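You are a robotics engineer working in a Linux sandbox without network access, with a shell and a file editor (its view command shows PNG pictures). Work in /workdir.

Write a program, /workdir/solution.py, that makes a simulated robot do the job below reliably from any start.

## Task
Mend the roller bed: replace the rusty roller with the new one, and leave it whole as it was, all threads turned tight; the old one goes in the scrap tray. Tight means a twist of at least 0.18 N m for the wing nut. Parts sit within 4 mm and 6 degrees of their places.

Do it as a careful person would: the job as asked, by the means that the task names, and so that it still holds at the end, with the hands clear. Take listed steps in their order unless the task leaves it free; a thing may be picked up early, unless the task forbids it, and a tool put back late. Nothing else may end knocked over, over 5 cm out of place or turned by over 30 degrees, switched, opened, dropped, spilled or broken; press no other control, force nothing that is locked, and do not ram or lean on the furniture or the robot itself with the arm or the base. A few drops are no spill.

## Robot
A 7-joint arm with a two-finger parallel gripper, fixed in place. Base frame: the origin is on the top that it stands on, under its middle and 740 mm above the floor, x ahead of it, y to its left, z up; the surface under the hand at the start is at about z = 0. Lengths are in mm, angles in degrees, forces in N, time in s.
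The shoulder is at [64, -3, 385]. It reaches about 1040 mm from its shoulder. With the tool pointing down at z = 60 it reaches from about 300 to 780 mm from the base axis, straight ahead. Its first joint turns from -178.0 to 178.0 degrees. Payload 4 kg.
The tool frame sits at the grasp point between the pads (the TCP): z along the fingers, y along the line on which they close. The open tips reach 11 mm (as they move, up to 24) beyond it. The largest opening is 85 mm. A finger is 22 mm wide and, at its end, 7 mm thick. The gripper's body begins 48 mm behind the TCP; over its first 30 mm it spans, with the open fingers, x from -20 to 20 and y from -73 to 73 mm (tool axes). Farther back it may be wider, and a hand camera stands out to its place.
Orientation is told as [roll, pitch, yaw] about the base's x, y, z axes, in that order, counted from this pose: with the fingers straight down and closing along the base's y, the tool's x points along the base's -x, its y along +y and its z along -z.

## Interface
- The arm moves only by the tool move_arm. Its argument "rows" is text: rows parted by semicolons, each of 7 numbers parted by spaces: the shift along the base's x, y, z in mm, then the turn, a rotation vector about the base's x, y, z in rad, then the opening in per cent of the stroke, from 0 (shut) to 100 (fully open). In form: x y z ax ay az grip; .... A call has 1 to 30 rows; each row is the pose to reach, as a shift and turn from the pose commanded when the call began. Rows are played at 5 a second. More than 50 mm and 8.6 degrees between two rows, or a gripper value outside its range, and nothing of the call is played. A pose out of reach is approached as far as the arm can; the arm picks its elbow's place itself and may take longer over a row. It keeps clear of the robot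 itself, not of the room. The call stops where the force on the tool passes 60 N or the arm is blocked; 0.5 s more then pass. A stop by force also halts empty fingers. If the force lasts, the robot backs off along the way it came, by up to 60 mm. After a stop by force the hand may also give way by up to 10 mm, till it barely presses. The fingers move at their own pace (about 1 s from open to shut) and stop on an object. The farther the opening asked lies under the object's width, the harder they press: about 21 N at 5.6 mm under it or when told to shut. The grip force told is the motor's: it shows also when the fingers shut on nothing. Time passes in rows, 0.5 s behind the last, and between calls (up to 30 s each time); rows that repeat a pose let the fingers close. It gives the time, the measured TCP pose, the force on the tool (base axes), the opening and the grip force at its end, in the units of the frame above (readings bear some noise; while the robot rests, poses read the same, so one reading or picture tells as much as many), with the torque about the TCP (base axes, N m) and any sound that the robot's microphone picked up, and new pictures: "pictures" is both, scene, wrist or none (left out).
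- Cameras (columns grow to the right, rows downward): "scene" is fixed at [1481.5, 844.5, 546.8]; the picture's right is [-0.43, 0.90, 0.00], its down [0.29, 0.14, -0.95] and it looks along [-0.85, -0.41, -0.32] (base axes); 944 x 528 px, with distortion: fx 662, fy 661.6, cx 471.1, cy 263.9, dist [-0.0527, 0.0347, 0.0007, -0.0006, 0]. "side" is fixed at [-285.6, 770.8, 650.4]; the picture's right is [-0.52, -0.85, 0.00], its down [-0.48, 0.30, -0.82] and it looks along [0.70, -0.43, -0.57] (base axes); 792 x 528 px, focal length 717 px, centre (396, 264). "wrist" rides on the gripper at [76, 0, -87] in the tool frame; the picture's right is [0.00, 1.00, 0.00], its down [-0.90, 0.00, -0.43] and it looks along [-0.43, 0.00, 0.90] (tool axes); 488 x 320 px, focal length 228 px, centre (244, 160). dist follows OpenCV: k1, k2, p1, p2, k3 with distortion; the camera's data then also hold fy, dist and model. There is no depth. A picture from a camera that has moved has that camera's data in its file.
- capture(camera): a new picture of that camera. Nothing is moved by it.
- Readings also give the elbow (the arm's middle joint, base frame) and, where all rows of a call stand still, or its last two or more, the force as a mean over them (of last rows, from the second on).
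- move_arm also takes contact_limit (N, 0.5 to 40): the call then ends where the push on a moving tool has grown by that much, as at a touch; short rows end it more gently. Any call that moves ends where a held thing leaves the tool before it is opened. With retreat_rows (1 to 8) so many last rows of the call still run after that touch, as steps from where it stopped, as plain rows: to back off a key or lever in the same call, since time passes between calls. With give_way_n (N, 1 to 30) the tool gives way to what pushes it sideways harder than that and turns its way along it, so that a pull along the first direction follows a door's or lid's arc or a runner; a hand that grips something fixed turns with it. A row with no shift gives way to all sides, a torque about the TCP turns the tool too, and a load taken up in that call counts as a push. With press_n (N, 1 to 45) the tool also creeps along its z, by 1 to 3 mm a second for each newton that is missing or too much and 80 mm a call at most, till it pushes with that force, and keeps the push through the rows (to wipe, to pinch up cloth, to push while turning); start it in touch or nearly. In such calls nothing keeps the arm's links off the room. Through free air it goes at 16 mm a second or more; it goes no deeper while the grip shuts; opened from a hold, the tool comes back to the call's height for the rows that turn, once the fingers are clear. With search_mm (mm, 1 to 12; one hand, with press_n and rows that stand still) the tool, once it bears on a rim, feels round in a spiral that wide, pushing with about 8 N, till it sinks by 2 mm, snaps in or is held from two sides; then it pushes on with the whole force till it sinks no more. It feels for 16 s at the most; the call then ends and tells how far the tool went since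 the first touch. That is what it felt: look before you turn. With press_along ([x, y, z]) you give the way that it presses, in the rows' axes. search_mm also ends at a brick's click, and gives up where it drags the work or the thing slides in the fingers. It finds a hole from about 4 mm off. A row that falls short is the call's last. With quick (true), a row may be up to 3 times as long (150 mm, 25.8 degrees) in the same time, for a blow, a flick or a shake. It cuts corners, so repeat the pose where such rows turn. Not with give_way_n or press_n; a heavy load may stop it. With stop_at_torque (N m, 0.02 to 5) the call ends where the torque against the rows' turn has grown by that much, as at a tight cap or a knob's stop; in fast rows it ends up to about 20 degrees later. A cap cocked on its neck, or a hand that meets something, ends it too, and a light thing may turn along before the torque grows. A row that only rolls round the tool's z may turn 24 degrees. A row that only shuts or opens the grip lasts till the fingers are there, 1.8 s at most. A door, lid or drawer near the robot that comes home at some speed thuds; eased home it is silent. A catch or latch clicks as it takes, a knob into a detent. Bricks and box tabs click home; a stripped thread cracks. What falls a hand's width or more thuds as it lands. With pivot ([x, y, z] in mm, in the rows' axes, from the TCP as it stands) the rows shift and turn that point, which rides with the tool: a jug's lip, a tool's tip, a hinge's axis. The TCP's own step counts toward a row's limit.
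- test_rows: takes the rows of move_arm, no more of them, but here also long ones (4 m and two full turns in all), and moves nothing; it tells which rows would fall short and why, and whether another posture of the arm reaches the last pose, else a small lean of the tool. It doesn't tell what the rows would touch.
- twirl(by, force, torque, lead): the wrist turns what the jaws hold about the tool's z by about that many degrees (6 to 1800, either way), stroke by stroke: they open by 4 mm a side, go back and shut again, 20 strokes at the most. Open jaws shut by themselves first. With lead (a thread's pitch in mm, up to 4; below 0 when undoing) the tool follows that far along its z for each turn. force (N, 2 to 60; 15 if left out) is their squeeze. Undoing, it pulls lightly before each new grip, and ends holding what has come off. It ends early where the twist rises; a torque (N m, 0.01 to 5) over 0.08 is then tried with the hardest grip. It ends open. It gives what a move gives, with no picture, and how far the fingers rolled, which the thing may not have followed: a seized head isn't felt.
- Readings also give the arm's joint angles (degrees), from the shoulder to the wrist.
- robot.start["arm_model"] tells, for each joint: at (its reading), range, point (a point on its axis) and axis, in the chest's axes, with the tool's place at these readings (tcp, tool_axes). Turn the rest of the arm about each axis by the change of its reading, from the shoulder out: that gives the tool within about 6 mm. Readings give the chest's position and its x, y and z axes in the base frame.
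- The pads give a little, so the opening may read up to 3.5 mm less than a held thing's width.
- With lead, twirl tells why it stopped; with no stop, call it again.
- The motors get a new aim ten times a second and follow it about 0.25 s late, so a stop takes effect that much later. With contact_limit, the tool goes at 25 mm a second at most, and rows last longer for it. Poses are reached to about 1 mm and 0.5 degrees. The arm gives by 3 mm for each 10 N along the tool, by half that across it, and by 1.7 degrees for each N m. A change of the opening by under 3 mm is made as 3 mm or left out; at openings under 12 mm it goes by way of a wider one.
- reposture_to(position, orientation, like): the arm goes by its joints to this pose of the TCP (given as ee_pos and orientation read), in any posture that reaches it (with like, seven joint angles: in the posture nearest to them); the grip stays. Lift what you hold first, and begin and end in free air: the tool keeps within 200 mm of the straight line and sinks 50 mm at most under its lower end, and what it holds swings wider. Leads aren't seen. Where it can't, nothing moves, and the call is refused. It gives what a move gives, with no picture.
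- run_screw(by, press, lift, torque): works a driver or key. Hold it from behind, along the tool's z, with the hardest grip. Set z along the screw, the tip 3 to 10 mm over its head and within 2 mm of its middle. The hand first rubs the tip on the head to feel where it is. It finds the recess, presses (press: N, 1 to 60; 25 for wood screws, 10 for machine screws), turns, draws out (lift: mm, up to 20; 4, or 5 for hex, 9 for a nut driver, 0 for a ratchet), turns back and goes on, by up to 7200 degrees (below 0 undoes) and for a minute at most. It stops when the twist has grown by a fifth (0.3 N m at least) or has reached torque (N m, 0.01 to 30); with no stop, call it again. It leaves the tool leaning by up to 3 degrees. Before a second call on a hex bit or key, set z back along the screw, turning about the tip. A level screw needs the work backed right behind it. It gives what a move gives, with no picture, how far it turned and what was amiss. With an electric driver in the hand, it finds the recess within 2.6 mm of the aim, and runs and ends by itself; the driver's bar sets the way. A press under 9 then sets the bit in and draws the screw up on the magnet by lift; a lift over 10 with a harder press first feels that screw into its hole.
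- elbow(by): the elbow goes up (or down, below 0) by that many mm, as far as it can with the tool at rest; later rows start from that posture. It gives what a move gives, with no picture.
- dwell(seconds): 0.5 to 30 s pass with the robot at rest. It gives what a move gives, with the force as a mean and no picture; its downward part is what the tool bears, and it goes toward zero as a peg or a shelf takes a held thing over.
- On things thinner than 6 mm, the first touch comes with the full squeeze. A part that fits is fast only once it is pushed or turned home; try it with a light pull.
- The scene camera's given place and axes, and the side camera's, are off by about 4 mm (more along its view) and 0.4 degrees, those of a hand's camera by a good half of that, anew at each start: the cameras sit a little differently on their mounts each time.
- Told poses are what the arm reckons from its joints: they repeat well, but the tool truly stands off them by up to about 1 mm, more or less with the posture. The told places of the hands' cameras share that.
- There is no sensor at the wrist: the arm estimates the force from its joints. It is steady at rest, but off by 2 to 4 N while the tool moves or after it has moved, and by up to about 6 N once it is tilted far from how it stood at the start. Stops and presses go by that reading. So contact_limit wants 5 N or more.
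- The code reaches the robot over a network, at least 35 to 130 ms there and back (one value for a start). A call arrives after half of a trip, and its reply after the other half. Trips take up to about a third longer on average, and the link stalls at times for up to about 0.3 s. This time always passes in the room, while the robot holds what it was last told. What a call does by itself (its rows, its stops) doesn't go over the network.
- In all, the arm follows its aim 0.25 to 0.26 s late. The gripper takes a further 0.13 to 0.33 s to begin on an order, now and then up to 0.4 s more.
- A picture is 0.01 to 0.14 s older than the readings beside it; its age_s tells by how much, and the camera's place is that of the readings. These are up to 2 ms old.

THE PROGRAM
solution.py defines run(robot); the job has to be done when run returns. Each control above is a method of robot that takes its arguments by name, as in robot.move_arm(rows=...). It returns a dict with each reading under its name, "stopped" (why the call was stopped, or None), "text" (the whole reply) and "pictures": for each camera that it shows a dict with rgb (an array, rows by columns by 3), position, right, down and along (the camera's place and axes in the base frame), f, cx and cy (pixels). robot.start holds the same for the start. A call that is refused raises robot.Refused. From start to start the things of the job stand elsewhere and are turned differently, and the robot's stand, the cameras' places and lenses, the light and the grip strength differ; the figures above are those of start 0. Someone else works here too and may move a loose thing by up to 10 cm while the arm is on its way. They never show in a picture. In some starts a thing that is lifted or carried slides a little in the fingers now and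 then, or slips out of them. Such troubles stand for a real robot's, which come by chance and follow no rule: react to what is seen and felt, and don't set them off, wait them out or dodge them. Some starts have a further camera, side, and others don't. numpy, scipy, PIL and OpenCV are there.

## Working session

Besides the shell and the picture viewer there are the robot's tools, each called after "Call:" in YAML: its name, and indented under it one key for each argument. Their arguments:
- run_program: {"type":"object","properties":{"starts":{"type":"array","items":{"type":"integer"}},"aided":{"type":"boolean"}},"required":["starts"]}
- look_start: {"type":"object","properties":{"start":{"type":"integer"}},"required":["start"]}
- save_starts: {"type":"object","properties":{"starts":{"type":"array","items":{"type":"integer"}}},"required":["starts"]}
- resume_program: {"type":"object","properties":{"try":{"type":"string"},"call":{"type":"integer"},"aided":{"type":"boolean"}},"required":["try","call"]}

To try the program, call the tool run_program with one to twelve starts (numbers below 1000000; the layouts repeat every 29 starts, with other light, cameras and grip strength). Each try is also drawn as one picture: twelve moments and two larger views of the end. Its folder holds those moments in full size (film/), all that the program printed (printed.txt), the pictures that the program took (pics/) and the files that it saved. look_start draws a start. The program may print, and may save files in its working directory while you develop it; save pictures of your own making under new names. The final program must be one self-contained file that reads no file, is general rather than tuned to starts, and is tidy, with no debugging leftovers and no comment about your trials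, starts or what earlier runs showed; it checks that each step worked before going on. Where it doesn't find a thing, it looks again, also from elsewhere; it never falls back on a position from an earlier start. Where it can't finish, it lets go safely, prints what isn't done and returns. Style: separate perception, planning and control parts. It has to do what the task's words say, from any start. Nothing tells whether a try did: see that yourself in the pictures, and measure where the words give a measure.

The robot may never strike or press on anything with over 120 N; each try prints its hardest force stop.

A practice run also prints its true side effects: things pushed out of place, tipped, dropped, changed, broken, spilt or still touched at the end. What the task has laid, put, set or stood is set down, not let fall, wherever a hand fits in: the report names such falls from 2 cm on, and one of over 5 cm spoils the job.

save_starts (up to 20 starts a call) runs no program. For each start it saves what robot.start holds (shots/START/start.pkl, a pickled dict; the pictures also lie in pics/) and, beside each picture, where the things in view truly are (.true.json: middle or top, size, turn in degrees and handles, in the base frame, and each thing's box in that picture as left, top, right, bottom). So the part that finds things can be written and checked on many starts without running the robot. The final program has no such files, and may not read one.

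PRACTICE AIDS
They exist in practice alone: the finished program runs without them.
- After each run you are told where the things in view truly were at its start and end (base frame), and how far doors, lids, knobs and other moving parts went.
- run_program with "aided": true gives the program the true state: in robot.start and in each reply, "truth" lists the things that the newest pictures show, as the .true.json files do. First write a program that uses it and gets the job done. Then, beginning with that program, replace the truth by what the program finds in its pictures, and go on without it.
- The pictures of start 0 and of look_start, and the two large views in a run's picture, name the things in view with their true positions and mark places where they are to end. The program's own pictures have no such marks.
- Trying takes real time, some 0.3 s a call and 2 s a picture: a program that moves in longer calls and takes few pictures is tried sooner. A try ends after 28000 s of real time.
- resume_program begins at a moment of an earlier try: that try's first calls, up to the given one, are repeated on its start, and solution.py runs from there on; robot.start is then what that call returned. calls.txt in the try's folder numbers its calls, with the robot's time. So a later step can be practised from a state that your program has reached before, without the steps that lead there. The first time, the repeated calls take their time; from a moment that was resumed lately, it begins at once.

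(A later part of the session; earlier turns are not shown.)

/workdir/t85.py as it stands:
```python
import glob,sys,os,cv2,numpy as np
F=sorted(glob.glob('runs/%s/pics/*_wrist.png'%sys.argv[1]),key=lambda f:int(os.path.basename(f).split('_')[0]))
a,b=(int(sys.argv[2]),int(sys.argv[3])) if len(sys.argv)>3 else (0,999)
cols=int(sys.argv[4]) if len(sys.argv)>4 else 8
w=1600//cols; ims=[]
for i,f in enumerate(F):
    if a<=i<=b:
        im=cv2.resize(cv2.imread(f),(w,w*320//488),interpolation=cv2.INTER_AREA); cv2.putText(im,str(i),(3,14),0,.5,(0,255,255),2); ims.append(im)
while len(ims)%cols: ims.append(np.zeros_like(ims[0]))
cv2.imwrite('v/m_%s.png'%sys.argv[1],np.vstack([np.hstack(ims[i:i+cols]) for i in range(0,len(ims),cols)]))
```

View /workdir/v/m_075_start418.png

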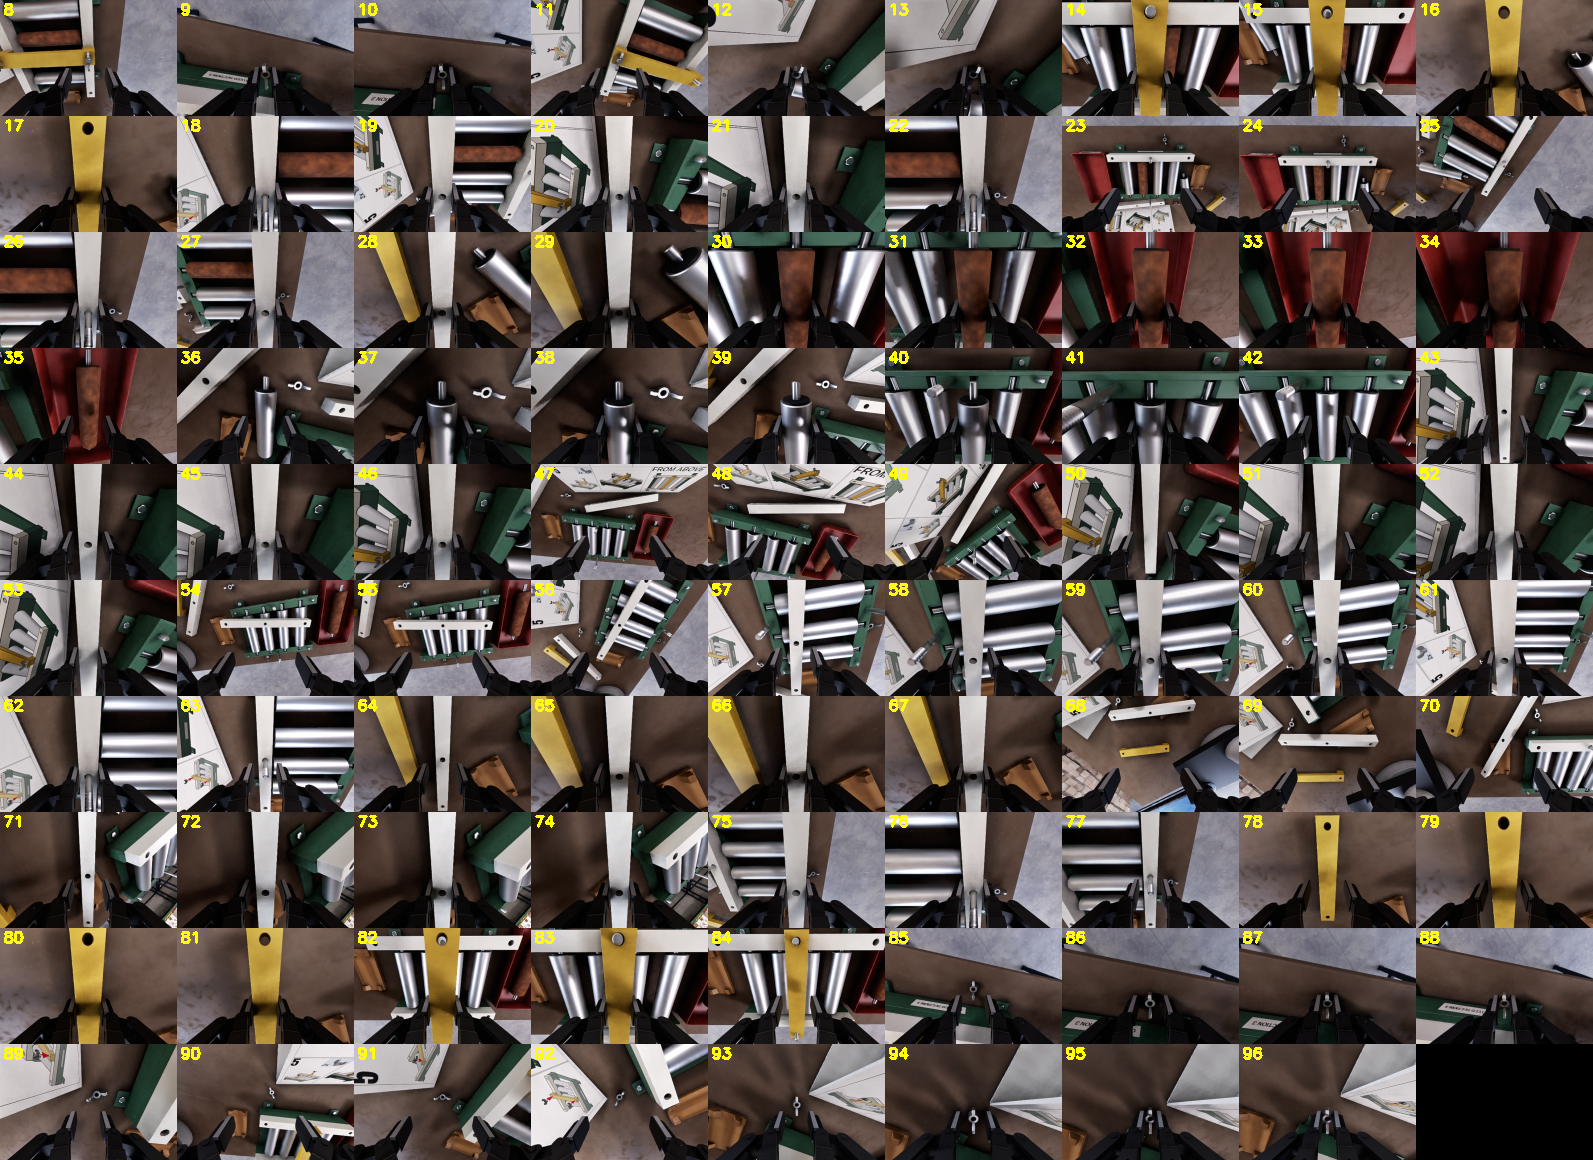

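Call:
run_program:
  starts: [424,425,426,427,428,429,430,431,432,433,434,435]

```text
start 424: the program ran to its end; ended at 997 s after 557 calls; force stops 0; side effects: none; picture: runs/076_start424/film.png
truly, at the start (base frame, mm): roller middle [655.0, -188.0, 47.0], turned 135.0 degrees; roller middle [610.0, -143.0, 47.0], turned 135.0 degrees; new roller middle [737.0, -298.0, 27.0], turned 135.0 degrees; roller middle [519.0, -52.0, 47.0], turned 135.0 degrees; side guide middle [654.0, -53.0, 68.0], turned 135.0 degrees; side guide middle [520.0, -187.0, 68.0], turned 135.0 degrees; gauge bridge middle [587.0, -120.0, 97.0], turned 135.0 degrees; wing nut middle [654.0, -53.0, 123.0], turned 135.0 degrees; wing nut middle [520.0, -187.0, 123.0], turned 135.0 degrees; rusty roller middle [564.0, -97.0, 47.0], turned 135.0 degrees; bed scrap top [345.0, 140.0, 4.0], turned 117.0 degrees; leaflet middle [357.0, -326.0, 133.0], turned 128.0 degrees
truly, at the end (base frame, mm): roller middle [655.0, -188.0, 47.0], turned 135.0 degrees; roller middle [610.0, -143.0, 47.0], turned 135.0 degrees; new roller middle [564.0, -97.0, 47.0], turned -45.0 degrees; roller middle [519.0, -52.0, 47.0], turned 135.0 degrees; side guide middle [655.0, -52.0, 68.0], turned 135.0 degrees; side guide middle [520.0, -187.0, 68.0], turned 135.0 degrees; gauge bridge middle [588.0, -119.0, 97.0], turned 135.0 degrees; wing nut middle [654.0, -53.0, 123.0], turned -141.0 degrees; wing nut middle [520.0, -187.0, 123.0], turned 9.0 degrees; rusty roller middle [347.0, 138.0, 23.0], turned 117.0 degrees; bed scrap top [345.0, 140.0, 4.0], turned 117.0 degrees; leaflet middle [357.0, -326.0, 133.0], turned 128.0 degrees; scrap tray middle [345.0, 140.0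, 20.0], turned 117.0 degrees
The roller bed is mended.

start 425: the program ran to its end; ended at 940 s after 532 calls; force stops 0; side effects: none; picture: runs/076_start425/film.png
truly, at the start (base frame, mm): roller middle [259.0, 655.0, 47.0], turned -135.0 degrees; roller middle [214.0, 609.0, 47.0], turned -135.0 degrees; new roller middle [370.0, 737.0, 27.0], turned -135.0 degrees; roller middle [123.0, 519.0, 47.0], turned -135.0 degrees; side guide middle [124.0, 654.0, 68.0], turned -135.0 degrees; side guide middle [258.0, 520.0, 68.0], turned -135.0 degrees; gauge bridge middle [191.0, 587.0, 97.0], turned -135.0 degrees; wing nut middle [124.0, 654.0, 123.0], turned -135.0 degrees; wing nut middle [258.0, 520.0, 123.0], turned -135.0 degrees; rusty roller middle [168.0, 564.0, 47.0], turned -135.0 degrees; bed scrap top [28.0, 312.0, 4.0], turned -105.0 degrees; scrap tray middle [28.0, 312.0, 20.0], turned -105.0 degrees
truly, at the end (base frame, mm): roller middle [259.0, 655.0, 47.0], turned -135.0 degrees; roller middle [214.0, 609.0, 47.0], turned -135.0 degrees; new roller middle [168.0, 565.0, 47.0], turned -135.0 degrees; roller middle [123.0, 519.0, 47.0], turned -135.0 degrees; side guide middle [124.0, 655.0, 68.0], turned -135.0 degrees; side guide middle [258.0, 520.0, 68.0], turned -135.0 degrees; gauge bridge middle [191.0, 587.0, 97.0], turned -135.0 degrees; wing nut middle [124.0, 654.0, 123.0], turned -53.0 degrees; wing nut middle [258.0, 520.0, 123.0], turned -59.0 degrees; rusty roller middle [30.0, 317.0, 23.0], turned -104.0 degrees; bed scrap top [28.0, 312.0, 4.0], turned -105.0 degrees; scrap tray middle [28.0, 312.0, 20.0], turned -105.0 degrees
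The roller bed is mended.

start 426: the program ran to its end; ended at 1156 s after 642 calls; force stops 0; side effects: none; picture: runs/076_start426/film.png
truly, at the start (base frame, mm): roller middle [236.0, 335.0, 47.0], turned 45.0 degrees; roller middle [281.0, 380.0, 47.0], turned 45.0 degrees; new roller middle [197.0, 253.0, 22.0], turned 54.0 degrees; roller middle [372.0, 471.0, 47.0], turned 45.0 degrees; side guide middle [371.0, 336.0, 68.0], turned 45.0 degrees; side guide middle [237.0, 470.0, 68.0], turned 45.0 degrees; gauge bridge middle [304.0, 403.0, 97.0], turned 45.0 degrees; wing nut middle [371.0, 336.0, 123.0], turned 45.0 degrees; wing nut middle [237.0, 470.0, 123.0], turned 45.0 degrees; rusty roller middle [327.0, 426.0, 47.0], turned 45.0 degrees; bed scrap top [488.0, 729.0, 4.0], turned 63.0 degrees
truly, at the end (base frame, mm): roller middle [236.0, 335.0, 47.0], turned 45.0 degrees; roller middle [281.0, 380.0, 47.0], turned 45.0 degrees; new roller middle [328.0, 425.0, 47.0], turned 45.0 degrees; roller middle [372.0, 471.0, 47.0], turned 45.0 degrees; side guide middle [371.0, 337.0, 68.0], turned 45.0 degrees; side guide middle [237.0, 471.0, 68.0], turned 45.0 degrees; gauge bridge middle [304.0, 403.0, 97.0], turned 45.0 degrees; wing nut middle [371.0, 336.0, 123.0], turned -84.0 degrees; wing nut middle [237.0, 470.0, 123.0], turned 125.0 degrees; rusty roller middle [498.0, 748.0, 23.0], turned 63.0 degrees; bed scrap top [488.0, 729.0, 4.0], turned 63.0 degrees; leaflet middle [66.0, 647.0, 133.0], turned 50.0 degrees; scrap tray middle [488.0, 729.0, 20.0], turned 63.0 degrees
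The roller bed is mended.

start 427: the program ran to its end; ended at 964 s after 536 calls; force stops 0; side effects: none; picture: runs/076_start427/film.png
truly, at the start (base frame, mm): roller middle [655.0, -117.0, 47.0], turned 135.0 degrees; roller middle [610.0, -72.0, 47.0], turned 135.0 degrees; new roller middle [661.0, -235.0, 19.0], turned -39.0 degrees; roller middle [519.0, 19.0, 47.0], turned 135.0 degrees; side guide middle [654.0, 18.0, 68.0], turned 135.0 degrees; side guide middle [520.0, -116.0, 68.0], turned 135.0 degrees; gauge bridge middle [587.0, -49.0, 97.0], turned 135.0 degrees; wing nut middle [654.0, 18.0, 123.0], turned 135.0 degrees; wing nut middle [520.0, -116.0, 123.0], turned 135.0 degrees; rusty roller middle [564.0, -27.0, 47.0], turned 135.0 degrees; bed scrap top [418.0, 149.0, 4.0], turned 143.0 degrees; leaflet middle [324.0, -265.0, 133.0], turned 137.0 degrees
truly, at the end (base frame, mm): roller middle [655.0, -117.0, 47.0], turned 135.0 degrees; roller middle [610.0, -72.0, 47.0], turned 135.0 degrees; new roller middle [565.0, -27.0, 47.0], turned 135.0 degrees; roller middle [519.0, 19.0, 47.0], turned 135.0 degrees; side guide middle [655.0, 19.0, 68.0], turned 135.0 degrees; side guide middle [521.0, -117.0, 68.0], turned 135.0 degrees; gauge bridge middle [587.0, -49.0, 97.0], turned 135.0 degrees; wing nut middle [654.0, 18.0, 123.0], turned -132.0 degrees; wing nut middle [520.0, -116.0, 123.0], turned -144.0 degrees; rusty roller middle [421.0, 147.0, 23.0], turned 143.0 degrees; bed scrap top [418.0, 149.0, 4.0], turned 143.0 degrees; leaflet middle [324.0, -265.0, 133.0], turned 137.0 degrees; scrap tray middle [418.0, 149.0, 20.0], turned 143.0 degrees
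The roller bed is mended.

start 428: the program ran to its end; ended at 987 s after 541 calls; force stops 0; side effects: none; picture: runs/076_start428/film.png
truly, at the start (base frame, mm): roller middle [655.0, -117.0, 47.0], turned 135.0 degrees; roller middle [610.0, -72.0, 47.0], turned 135.0 degrees; new roller middle [737.0, -228.0, 27.0], turned 135.0 degrees; roller middle [519.0, 19.0, 47.0], turned 135.0 degrees; side guide middle [654.0, 18.0, 68.0], turned 135.0 degrees; side guide middle [520.0, -116.0, 68.0], turned 135.0 degrees; gauge bridge middle [587.0, -49.0, 97.0], turned 135.0 degrees; wing nut middle [654.0, 18.0, 123.0], turned 135.0 degrees; wing nut middle [520.0, -116.0, 123.0], turned 135.0 degrees; rusty roller middle [564.0, -27.0, 47.0], turned 135.0 degrees; bed scrap top [365.0, 133.0, 4.0], turned 141.0 degrees; leaflet middle [308.0, -268.0, 133.0], turned 132.0 degrees
truly, at the end (base frame, mm): roller middle [655.0, -117.0, 47.0], turned 135.0 degrees; roller middle [610.0, -72.0, 47.0], turned 135.0 degrees; new roller middle [565.0, -25.0, 47.0], turned 135.0 degrees; roller middle [519.0, 19.0, 47.0], turned 135.0 degrees; side guide middle [655.0, 18.0, 68.0], turned 135.0 degrees; side guide middle [520.0, -117.0, 68.0], turned 135.0 degrees; gauge bridge middle [588.0, -50.0, 97.0], turned 135.0 degrees; wing nut middle [654.0, 18.0, 123.0], turned -125.0 degrees; wing nut middle [520.0, -116.0, 123.0], turned -147.0 degrees; rusty roller middle [365.0, 134.0, 23.0], turned 141.0 degrees; bed scrap top [365.0, 133.0, 4.0], turned 141.0 degrees; leaflet middle [308.0, -268.0, 133.0], turned 132.0 degrees; scrap tray middle [365.0, 133.0, 20.0], turned 141.0 degrees
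The roller bed is mended.

start 429: the program ran to its end; ended at 1126 s after 627 calls; force stops 0; side effects: none; picture: runs/076_start429/film.png
truly, at the start (base frame, mm): roller middle [300.0, -201.0, 47.0], turned -45.0 degrees; roller middle [345.0, -246.0, 47.0], turned -45.0 degrees; new roller middle [304.0, -85.0, 19.0], turned 141.0 degrees; roller middle [436.0, -337.0, 47.0], turned -45.0 degrees; side guide middle [301.0, -336.0, 68.0], turned -45.0 degrees; side guide middle [435.0, -202.0, 68.0], turned -45.0 degrees; gauge bridge middle [368.0, -269.0, 97.0], turned -45.0 degrees; wing nut middle [301.0, -336.0, 123.0], turned -45.0 degrees; wing nut middle [435.0, -202.0, 123.0], turned -45.0 degrees; rusty roller middle [390.0, -291.0, 47.0], turned -45.0 degrees; bed scrap top [715.0, -489.0, 4.0], turned -70.0 degrees; leaflet middle [603.0, -63.0, 133.0], turned -47.0 degrees
truly, at the end (base frame, mm): roller middle [300.0, -201.0, 47.0], turned -45.0 degrees; roller middle [345.0, -246.0, 47.0], turned -45.0 degrees; new roller middle [391.0, -292.0, 47.0], turned -45.0 degrees; roller middle [436.0, -337.0, 47.0], turned -45.0 degrees; side guide middle [301.0, -336.0, 68.0], turned -45.0 degrees; side guide middle [435.0, -202.0, 68.0], turned -45.0 degrees; gauge bridge middle [368.0, -269.0, 97.0], turned -45.0 degrees; wing nut middle [301.0, -336.0, 123.0], turned 5.0 degrees; wing nut middle [435.0, -202.0, 123.0], turned -156.0 degrees; rusty roller middle [716.0, -492.0, 23.0], turned 111.0 degrees; bed scrap top [715.0, -489.0, 4.0], turned -70.0 degrees; leaflet middle [603.0, -63.0, 133.0], turned -47.0 degrees
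The roller bed is mended.

start 430: the program ran to its end; ended at 1126 s after 594 calls; force stops 0; side effects: none; picture: runs/076_start430/film.png
truly, at the start (base frame, mm): roller middle [454.0, 20.0, 47.0], turned 0.0 degrees; roller middle [518.0, 20.0, 47.0], turned 0.0 degrees; new roller middle [375.0, -11.0, 19.0], turned -11.0 degrees; roller middle [646.0, 20.0, 47.0], turned 0.0 degrees; side guide middle [550.0, -75.0, 68.0], turned 0.0 degrees; side guide middle [550.0, 115.0, 68.0], turned 0.0 degrees; gauge bridge middle [550.0, 20.0, 97.0], turned 0.0 degrees; wing nut middle [550.0, -75.0, 123.0], turned 0.0 degrees; wing nut middle [550.0, 115.0, 123.0], turned 0.0 degrees; rusty roller middle [582.0, 20.0, 47.0], turned 0.0 degrees; bed scrap top [932.0, 17.0, 4.0], turned -7.0 degrees; leaflet middle [608.0, 304.0, 133.0], turned -3.0 degrees
truly, at the end (base frame, mm): roller middle [454.0, 20.0, 47.0], turned 0.0 degrees; roller middle [518.0, 20.0, 47.0], turned 0.0 degrees; new roller middle [583.0, 20.0, 47.0], turned 0.0 degrees; roller middle [646.0, 20.0, 47.0], turned 0.0 degrees; side guide middle [550.0, -75.0, 68.0], turned 0.0 degrees; side guide middle [550.0, 114.0, 68.0], turned 0.0 degrees; gauge bridge middle [551.0, 20.0, 97.0], turned 0.0 degrees; wing nut middle [550.0, -75.0, 123.0], turned -165.0 degrees; wing nut middle [550.0, 115.0, 123.0], turned 57.0 degrees; rusty roller middle [943.0, 16.0, 23.0], turned -7.0 degrees; bed scrap top [932.0, 17.0, 4.0], turned -7.0 degrees; leaflet middle [608.0, 304.0, 133.0], turned -3.0 degrees
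The roller bed is mended.

start 431: the program ran to its end; ended at 1273 s after 677 calls; force stops 0; side effects: none; picture: runs/076_start431/film.png
truly, at the start (base frame, mm): roller middle [596.0, 330.0, 47.0], turned 180.0 degrees; roller middle [532.0, 330.0, 47.0], turned 180.0 degrees; new roller middle [733.0, 310.0, 27.0], turned 180.0 degrees; roller middle [404.0, 330.0, 47.0], turned 180.0 degrees; side guide middle [500.0, 425.0, 68.0], turned -180.0 degrees; side guide middle [500.0, 235.0, 68.0], turned -180.0 degrees; gauge bridge middle [500.0, 330.0, 97.0], turned -180.0 degrees; wing nut middle [500.0, 425.0, 123.0], turned -180.0 degrees; wing nut middle [500.0, 235.0, 123.0], turned -180.0 degrees; rusty roller middle [468.0, 330.0, 47.0], turned 180.0 degrees; bed scrap top [148.0, 305.0, 4.0], turned 149.0 degrees; leaflet middle [404.0, -4.0, 133.0], turned -172.0 degrees
truly, at the end (base frame, mm): roller middle [596.0, 330.0, 47.0], turned 180.0 degrees; roller middle [532.0, 330.0, 47.0], turned 180.0 degrees; new roller middle [467.0, 331.0, 47.0], turned -180.0 degrees; roller middle [404.0, 330.0, 47.0], turned 180.0 degrees; side guide middle [501.0, 426.0, 68.0], turned -180.0 degrees; side guide middle [500.0, 235.0, 68.0], turned -180.0 degrees; gauge bridge middle [500.0, 330.0, 97.0], turned 180.0 degrees; wing nut middle [500.0, 425.0, 123.0], turned -96.0 degrees; wing nut middle [500.0, 235.0, 123.0], turned -127.0 degrees; rusty roller middle [150.0, 313.0, 23.0], turned 150.0 degrees; bed scrap top [148.0, 305.0, 4.0], turned 149.0 degrees; scrap tray middle [148.0, 305.0, 20.0], turned 149.0 degrees
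The roller bed is mended.

start 432: the program ran to its end; ended at 982 s after 530 calls; force stops 0; side effects: none; picture: runs/076_start432/film.png
truly, at the start (base frame, mm): roller middle [342.0, 229.0, 47.0], turned 45.0 degrees; roller middle [387.0, 274.0, 47.0], turned 45.0 degrees; new roller middle [276.0, 418.0, 19.0], turned 158.0 degrees; roller middle [478.0, 365.0, 47.0], turned 45.0 degrees; side guide middle [477.0, 230.0, 68.0], turned 45.0 degrees; side guide middle [343.0, 364.0, 68.0], turned 45.0 degrees; gauge bridge middle [410.0, 297.0, 97.0], turned 45.0 degrees; wing nut middle [477.0, 230.0, 123.0], turned 45.0 degrees; wing nut middle [343.0, 364.0, 123.0], turned 45.0 degrees; rusty roller middle [433.0, 320.0, 47.0], turned 45.0 degrees; bed scrap top [652.0, 588.0, 4.0], turned 18.0 degrees; leaflet middle [98.0, 507.0, 133.0], turned 50.0 degrees
truly, at the end (base frame, mm): roller middle [342.0, 229.0, 47.0], turned 45.0 degrees; roller middle [387.0, 274.0, 47.0], turned 45.0 degrees; new roller middle [431.0, 320.0, 47.0], turned -135.0 degrees; roller middle [478.0, 365.0, 47.0], turned 45.0 degrees; side guide middle [478.0, 230.0, 68.0], turned 45.0 degrees; side guide middle [343.0, 365.0, 68.0], turned 45.0 degrees; gauge bridge middle [410.0, 298.0, 97.0], turned 45.0 degrees; wing nut middle [477.0, 230.0, 123.0], turned 72.0 degrees; wing nut middle [343.0, 364.0, 123.0], turned 102.0 degrees; rusty roller middle [671.0, 594.0, 23.0], turned 17.0 degrees; bed scrap top [652.0, 588.0, 4.0], turned 18.0 degrees; leaflet middle [98.0, 507.0, 133.0], turned 50.0 degrees
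The roller bed is mended.

start 433: the program ran to its end; ended at 1043 s after 544 calls; force stops 0; side effects: none; picture: runs/076_start433/film.png
truly, at the start (base frame, mm): roller middle [307.0, 335.0, 47.0], turned 45.0 degrees; roller middle [352.0, 380.0, 47.0], turned 45.0 degrees; new roller middle [257.0, 274.0, 19.0], turned -132.0 degrees; roller middle [443.0, 471.0, 47.0], turned 45.0 degrees; side guide middle [442.0, 336.0, 68.0], turned 45.0 degrees; side guide middle [308.0, 470.0, 68.0], turned 45.0 degrees; gauge bridge middle [375.0, 403.0, 97.0], turned 45.0 degrees; wing nut middle [442.0, 336.0, 123.0], turned 45.0 degrees; wing nut middle [307.0, 470.0, 123.0], turned 45.0 degrees; rusty roller middle [397.0, 426.0, 47.0], turned 45.0 degrees; bed scrap top [542.0, 659.0, 4.0], turned 14.0 degrees
truly, at the end (base frame, mm): roller middle [307.0, 335.0, 47.0], turned 45.0 degrees; roller middle [352.0, 380.0, 47.0], turned 45.0 degrees; new roller middle [398.0, 426.0, 47.0], turned -135.0 degrees; roller middle [443.0, 471.0, 47.0], turned 45.0 degrees; side guide middle [442.0, 337.0, 68.0], turned 45.0 degrees; side guide middle [309.0, 471.0, 68.0], turned 45.0 degrees; gauge bridge middle [374.0, 404.0, 97.0], turned 45.0 degrees; wing nut middle [442.0, 336.0, 123.0], turned -94.0 degrees; wing nut middle [307.0, 470.0, 123.0], turned -98.0 degrees; rusty roller middle [544.0, 660.0, 23.0], turned 15.0 degrees; bed scrap top [542.0, 659.0, 4.0], turned 14.0 degrees; leaflet middle [103.0, 565.0, 133.0], turned 54.0 degrees; scrap tray middle [542.0, 659.0, 20.0], turned 14.0 degrees
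The roller bed is mended.

start 434: the program ran to its end; ended at 956 s after 531 calls; force stops 0; side effects: none; picture: runs/076_start434/film.png
truly, at the start (base frame, mm): roller middle [546.0, 380.0, 47.0], turned 180.0 degrees; roller middle [482.0, 380.0, 47.0], turned 180.0 degrees; new roller middle [683.0, 360.0, 27.0], turned 180.0 degrees; roller middle [354.0, 380.0, 47.0], turned 180.0 degrees; side guide middle [450.0, 475.0, 68.0], turned -180.0 degrees; side guide middle [450.0, 285.0, 68.0], turned -180.0 degrees; gauge bridge middle [450.0, 380.0, 97.0], turned -180.0 degrees; wing nut middle [450.0, 475.0, 123.0], turned -180.0 degrees; wing nut middle [450.0, 285.0, 123.0], turned -180.0 degrees; rusty roller middle [418.0, 380.0, 47.0], turned 180.0 degrees; bed scrap top [167.0, 325.0, 4.0], turned 170.0 degrees; scrap tray middle [167.0, 325.0, 20.0], turned 170.0 degrees
truly, at the end (base frame, mm): roller middle [546.0, 380.0, 47.0], turned 180.0 degrees; roller middle [482.0, 380.0, 47.0], turned 180.0 degrees; new roller middle [418.0, 381.0, 47.0], turned -180.0 degrees; roller middle [354.0, 380.0, 47.0], turned 180.0 degrees; side guide middle [451.0, 475.0, 68.0], turned -180.0 degrees; side guide middle [451.0, 285.0, 68.0], turned -180.0 degrees; gauge bridge middle [451.0, 380.0, 97.0], turned 180.0 degrees; wing nut middle [450.0, 475.0, 123.0], turned 114.0 degrees; wing nut middle [450.0, 285.0, 123.0], turned -84.0 degrees; rusty roller middle [165.0, 326.0, 23.0], turned 170.0 degrees; bed scrap top [167.0, 325.0, 4.0], turned 170.0 degrees; scrap tray middle [167.0, 325.0, 20.0], turned 170.0 degrees; leaflet middle [551.0, 94.0, 133.0], turned 173.0 degrees
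The roller bed is mended.

start 435: the program ran to its end; ended at 985 s after 544 calls; force stops 0; side effects: none; picture: runs/076_start435/film.png
truly, at the start (base frame, mm): roller middle [546.0, 380.0, 47.0], turned -180.0 degrees; roller middle [482.0, 380.0, 47.0], turned -180.0 degrees; new roller middle [683.0, 360.0, 27.0], turned -180.0 degrees; roller middle [354.0, 380.0, 47.0], turned -180.0 degrees; side guide middle [450.0, 475.0, 68.0], turned -180.0 degrees; side guide middle [450.0, 285.0, 68.0], turned -180.0 degrees; gauge bridge middle [450.0, 380.0, 97.0], turned -180.0 degrees; wing nut middle [450.0, 475.0, 123.0], turned -180.0 degrees; wing nut middle [450.0, 285.0, 123.0], turned -180.0 degrees; rusty roller middle [418.0, 380.0, 47.0], turned -180.0 degrees; bed scrap top [128.0, 301.0, 4.0], turned -178.0 degrees; leaflet middle [530.0, 53.0, 133.0], turned -178.0 degrees
truly, at the end (base frame, mm): roller middle [546.0, 380.0, 47.0], turned -180.0 degrees; roller middle [482.0, 380.0, 47.0], turned -180.0 degrees; new roller middle [418.0, 381.0, 47.0], turned 180.0 degrees; roller middle [354.0, 380.0, 47.0], turned -180.0 degrees; side guide middle [450.0, 476.0, 68.0], turned -180.0 degrees; side guide middle [451.0, 284.0, 68.0], turned -180.0 degrees; gauge bridge middle [451.0, 380.0, 97.0], turned -180.0 degrees; wing nut middle [450.0, 475.0, 123.0], turned -58.0 degrees; wing nut middle [450.0, 285.0, 123.0], turned -98.0 degrees; rusty roller middle [125.0, 309.0, 23.0], turned -177.0 degrees; bed scrap top [128.0, 301.0, 4.0], turned -178.0 degrees; scrap tray middle [128.0, 301.0, 20.0], turned -178.0 degrees
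The roller bed is mended.
```

Call:
run_program:
  starts: [436,437,438,439,440]

```text
start 436: the program ran to its end; ended at 986 s after 531 calls; force stops 0; side effects: none; picture: runs/077_start436/film.png
truly, at the start (base frame, mm): roller middle [271.0, 371.0, 47.0], turned 45.0 degrees; roller middle [317.0, 416.0, 47.0], turned 45.0 degrees; new roller middle [161.0, 288.0, 27.0], turned 45.0 degrees; roller middle [407.0, 506.0, 47.0], turned 45.0 degrees; side guide middle [407.0, 371.0, 68.0], turned 45.0 degrees; side guide middle [272.0, 506.0, 68.0], turned 45.0 degrees; gauge bridge middle [339.0, 438.0, 97.0], turned 45.0 degrees; wing nut middle [407.0, 371.0, 123.0], turned 45.0 degrees; wing nut middle [272.0, 506.0, 123.0], turned 45.0 degrees; rusty roller middle [362.0, 461.0, 47.0], turned 45.0 degrees; bed scrap top [469.0, 721.0, 4.0], turned 20.0 degrees; leaflet middle [27.0, 558.0, 133.0], turned 41.0 degrees
truly, at the end (base frame, mm): roller middle [271.0, 371.0, 47.0], turned 45.0 degrees; roller middle [317.0, 416.0, 47.0], turned 45.0 degrees; new roller middle [362.0, 462.0, 47.0], turned 45.0 degrees; roller middle [407.0, 506.0, 47.0], turned 45.0 degrees; side guide middle [408.0, 372.0, 68.0], turned 45.0 degrees; side guide middle [272.0, 506.0, 68.0], turned 45.0 degrees; gauge bridge middle [341.0, 439.0, 97.0], turned 45.0 degrees; wing nut middle [407.0, 371.0, 123.0], turned -114.0 degrees; wing nut middle [272.0, 506.0, 123.0], turned -43.0 degrees; rusty roller middle [479.0, 726.0, 23.0], turned 21.0 degrees; bed scrap top [469.0, 721.0, 4.0], turned 20.0 degrees; leaflet middle [27.0, 558.0, 133.0], turned 41.0 degrees; scrap tray middle [469.0, 721.0, 20.0], turned 20.0 degrees
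The roller bed is mended.

start 437: the program ran to its end; ended at 1529 s after 522 calls; force stops 0; side effects: none; picture: runs/077_start437/film.png
truly, at the start (base frame, mm): roller middle [655.0, -188.0, 47.0], turned 135.0 degrees; roller middle [610.0, -143.0, 47.0], turned 135.0 degrees; new roller middle [737.0, -298.0, 27.0], turned 135.0 degrees; roller middle [519.0, -52.0, 47.0], turned 135.0 degrees; side guide middle [654.0, -53.0, 68.0], turned 135.0 degrees; side guide middle [520.0, -187.0, 68.0], turned 135.0 degrees; gauge bridge middle [587.0, -120.0, 97.0], turned 135.0 degrees; wing nut middle [654.0, -53.0, 123.0], turned 135.0 degrees; wing nut middle [520.0, -187.0, 123.0], turned 135.0 degrees; rusty roller middle [564.0, -97.0, 47.0], turned 135.0 degrees; bed scrap top [323.0, 165.0, 4.0], turned 134.0 degrees; leaflet middle [327.0, -231.0, 133.0], turned 142.0 degrees
truly, at the end (base frame, mm): roller middle [655.0, -188.0, 47.0], turned 135.0 degrees; roller middle [610.0, -143.0, 47.0], turned 135.0 degrees; new roller middle [566.0, -97.0, 47.0], turned 135.0 degrees; roller middle [520.0, -53.0, 47.0], turned 135.0 degrees; side guide middle [655.0, -54.0, 68.0], turned 135.0 degrees; side guide middle [521.0, -188.0, 68.0], turned 135.0 degrees; gauge bridge middle [588.0, -120.0, 97.0], turned 135.0 degrees; wing nut middle [584.0, -21.0, 13.0], turned -18.0 degrees; wing nut middle [556.0, -418.0, 11.0], turned 74.0 degrees; rusty roller middle [322.0, 167.0, 23.0], turned 134.0 degrees; bed scrap top [323.0, 165.0, 4.0], turned 134.0 degrees; leaflet middle [327.0, -231.0, 133.0], turned 142.0 degrees; scrap tray middle [323.0, 165.0, 20.0], turned 134.0 degrees
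Stopped: the wing nut is nowhere to be seen. Not done: turn a wing nut on and tight; turn a wing nut on and tight.

start 438: the program ran to its end; ended at 950 s after 533 calls; force stops 0; side effects: none; picture: runs/077_start438/film.png
truly, at the start (base frame, mm): roller middle [342.0, 300.0, 47.0], turned 45.0 degrees; roller middle [387.0, 345.0, 47.0], turned 45.0 degrees; new roller middle [232.0, 217.0, 27.0], turned 45.0 degrees; roller middle [478.0, 436.0, 47.0], turned 45.0 degrees; side guide middle [477.0, 301.0, 68.0], turned 45.0 degrees; side guide middle [343.0, 435.0, 68.0], turned 45.0 degrees; gauge bridge middle [410.0, 368.0, 97.0], turned 45.0 degrees; wing nut middle [477.0, 301.0, 123.0], turned 45.0 degrees; wing nut middle [343.0, 435.0, 123.0], turned 45.0 degrees; rusty roller middle [433.0, 390.0, 47.0], turned 45.0 degrees; bed scrap top [597.0, 575.0, 4.0], turned 33.0 degrees; leaflet middle [252.0, 656.0, 133.0], turned 44.0 degrees
truly, at the end (base frame, mm): roller middle [342.0, 300.0, 47.0], turned 45.0 degrees; roller middle [387.0, 345.0, 47.0], turned 45.0 degrees; new roller middle [433.0, 392.0, 47.0], turned 45.0 degrees; roller middle [478.0, 436.0, 47.0], turned 45.0 degrees; side guide middle [477.0, 302.0, 68.0], turned 45.0 degrees; side guide middle [344.0, 436.0, 68.0], turned 44.0 degrees; gauge bridge middle [409.0, 369.0, 97.0], turned 44.0 degrees; wing nut middle [477.0, 301.0, 123.0], turned -107.0 degrees; wing nut middle [343.0, 435.0, 123.0], turned 106.0 degrees; rusty roller middle [598.0, 574.0, 23.0], turned 33.0 degrees; bed scrap top [597.0, 575.0, 4.0], turned 33.0 degrees; leaflet middle [252.0, 656.0, 133.0], turned 44.0 degrees; scrap tray middle [597.0, 575.0, 20.0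], turned 33.0 degrees
The roller bed is mended.

start 439: the program ran to its end; ended at 1005 s after 563 calls; force stops 0; side effects: none; picture: runs/077_start439/film.png
truly, at the start (base frame, mm): roller middle [546.0, 380.0, 47.0], turned 180.0 degrees; roller middle [482.0, 380.0, 47.0], turned 180.0 degrees; new roller middle [683.0, 360.0, 27.0], turned 180.0 degrees; roller middle [354.0, 380.0, 47.0], turned 180.0 degrees; side guide middle [450.0, 475.0, 68.0], turned -180.0 degrees; side guide middle [450.0, 285.0, 68.0], turned -180.0 degrees; gauge bridge middle [450.0, 380.0, 97.0], turned -180.0 degrees; wing nut middle [450.0, 475.0, 123.0], turned -180.0 degrees; wing nut middle [450.0, 285.0, 123.0], turned -180.0 degrees; rusty roller middle [418.0, 380.0, 47.0], turned 180.0 degrees; bed scrap top [130.0, 292.0, 4.0], turned 151.0 degrees; leaflet middle [533.0, 64.0, 133.0], turned -177.0 degrees
truly, at the end (base frame, mm): roller middle [546.0, 380.0, 47.0], turned 180.0 degrees; roller middle [482.0, 380.0, 47.0], turned 180.0 degrees; new roller middle [418.0, 381.0, 47.0], turned -180.0 degrees; roller middle [354.0, 380.0, 47.0], turned 180.0 degrees; side guide middle [451.0, 476.0, 68.0], turned 180.0 degrees; side guide middle [451.0, 286.0, 68.0], turned -180.0 degrees; gauge bridge middle [450.0, 381.0, 97.0], turned 180.0 degrees; wing nut middle [450.0, 475.0, 123.0], turned -71.0 degrees; wing nut middle [450.0, 285.0, 123.0], turned -95.0 degrees; rusty roller middle [124.0, 305.0, 23.0], turned 142.0 degrees; bed scrap top [130.0, 292.0, 4.0], turned 151.0 degrees; scrap tray middle [130.0, 292.0, 20.0], turned 151.0 degrees; leaflet middle [533.0, 64.0, 133.0], turned -177.0 degrees
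The roller bed is mended.

start 440: the program ran to its end; ended at 967 s after 558 calls; force stops 0; side effects: none; picture: runs/077_start440/film.png
truly, at the start (base frame, mm): roller middle [272.0, 371.0, 47.0], turned 45.0 degrees; roller middle [317.0, 416.0, 47.0], turned 45.0 degrees; new roller middle [161.0, 288.0, 27.0], turned 45.0 degrees; roller middle [407.0, 506.0, 47.0], turned 45.0 degrees; side guide middle [407.0, 371.0, 68.0], turned 45.0 degrees; side guide middle [272.0, 506.0, 68.0], turned 45.0 degrees; gauge bridge middle [339.0, 438.0, 97.0], turned 45.0 degrees; wing nut middle [407.0, 371.0, 123.0], turned 45.0 degrees; wing nut middle [272.0, 506.0, 123.0], turned 45.0 degrees; rusty roller middle [362.0, 461.0, 47.0], turned 45.0 degrees; bed scrap top [498.0, 649.0, 4.0], turned 44.0 degrees
truly, at the end (base frame, mm): roller middle [272.0, 371.0, 47.0], turned 45.0 degrees; roller middle [317.0, 416.0, 47.0], turned 45.0 degrees; new roller middle [363.0, 462.0, 47.0], turned 45.0 degrees; roller middle [407.0, 506.0, 47.0], turned 45.0 degrees; side guide middle [408.0, 372.0, 68.0], turned 45.0 degrees; side guide middle [273.0, 506.0, 68.0], turned 45.0 degrees; gauge bridge middle [339.0, 438.0, 97.0], turned 45.0 degrees; wing nut middle [407.0, 371.0, 123.0], turned -101.0 degrees; wing nut middle [272.0, 506.0, 123.0], turned 110.0 degrees; rusty roller middle [500.0, 650.0, 23.0], turned 44.0 degrees; bed scrap top [498.0, 649.0, 4.0], turned 44.0 degrees; leaflet middle [142.0, 677.0, 133.0], turned 52.0 degrees; scrap tray middle [498.0, 649.0, 20.0], turned 44.0 degrees
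The roller bed is mended.
```

```bash
cd /workdir && python3 t85.py 077_start437 0 200 10; ls runs/077_start437/pics/*wrist.png | wc -l; awk '{print $1,$2,$4}' runs/077_start437/calls.txt | sed -n 380,470p | tr '\n' ';'
```

```text
107
380 700.9 move_arm;381 702.8 move_arm;382 706.0 move_arm;383 706.8 move_arm;384 708.6 move_arm;385 709.9 move_arm;386 712.3 move_arm;387 713.7 move_arm;388 714.5 move_arm;389 717.8 move_arm;390 718.6 move_arm;391 719.4 move_arm;392 721.8 move_arm;393 723.5 move_arm;394 724.7 move_arm;395 727.1 move_arm;396 729.0 move_arm;397 731.3 move_arm;398 732.1 move_arm;399 732.9 move_arm;400 763.8 move_arm;401 765.7 move_arm;402 766.5 move_arm;403 769.0 move_arm;404 769.8 move_arm;405 775.4 move_arm;406 779.0 move_arm;407 779.8 move_arm;408 814.4 move_arm;409 816.7 move_arm;410 817.5 move_arm;411 821.8 move_arm;412 822.7 move_arm;413 826.5 move_arm;414 828.4 move_arm;415 829.2 move_arm;416 861.6 move_arm;417 863.1 move_arm;418 863.9 move_arm;419 867.2 move_arm;420 868.0 move_arm;421 872.9 move_arm;422 876.0 move_arm;423 876.8 move_arm;424 910.8 move_arm;425 912.9 elbow;426 915.1 move_arm;427 915.9 move_arm;428 948.5 move_arm;429 949.3 move_arm;430 950.1 move_arm;431 952.7 move_arm;432 953.5 move_arm;433 958.1 move_arm;434 962.6 move_arm;435 963.5 move_arm;436 994.3 move_arm;437 999.7 move_arm;438 1000.5 move_arm;439 1034.7 move_arm;440 1036.9 move_arm;441 1037.7 move_arm;442 1042.0 move_arm;443 1042.8 move_arm;444 1047.1 move_arm;445 1050.1 move_arm;446 1050.9 move_arm;447 1082.3 move_arm;448 1086.0 move_arm;449 1087.4 move_arm;450 1088.2 move_arm;451 1089.1 move_arm;452 1091.1 move_arm;453 1092.0 move_arm;454 1094.4 move_arm;455 1095.8 move_arm;456 1097.6 move_arm;457 1100.9 move_arm;458 1102.4 move_arm;459 1134.1 move_arm;460 1135.6 move_arm;461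 1136.4 move_arm;462 1170.6 move_arm;463 1172.6 move_arm;464 1173.4 move_arm;465 1174.2 move_arm;466 1180.2 move_arm;467 1181.0 move_arm;468 1182.0 move_arm;469 1182.9 move_arm;470 1183.7 move_arm;
```

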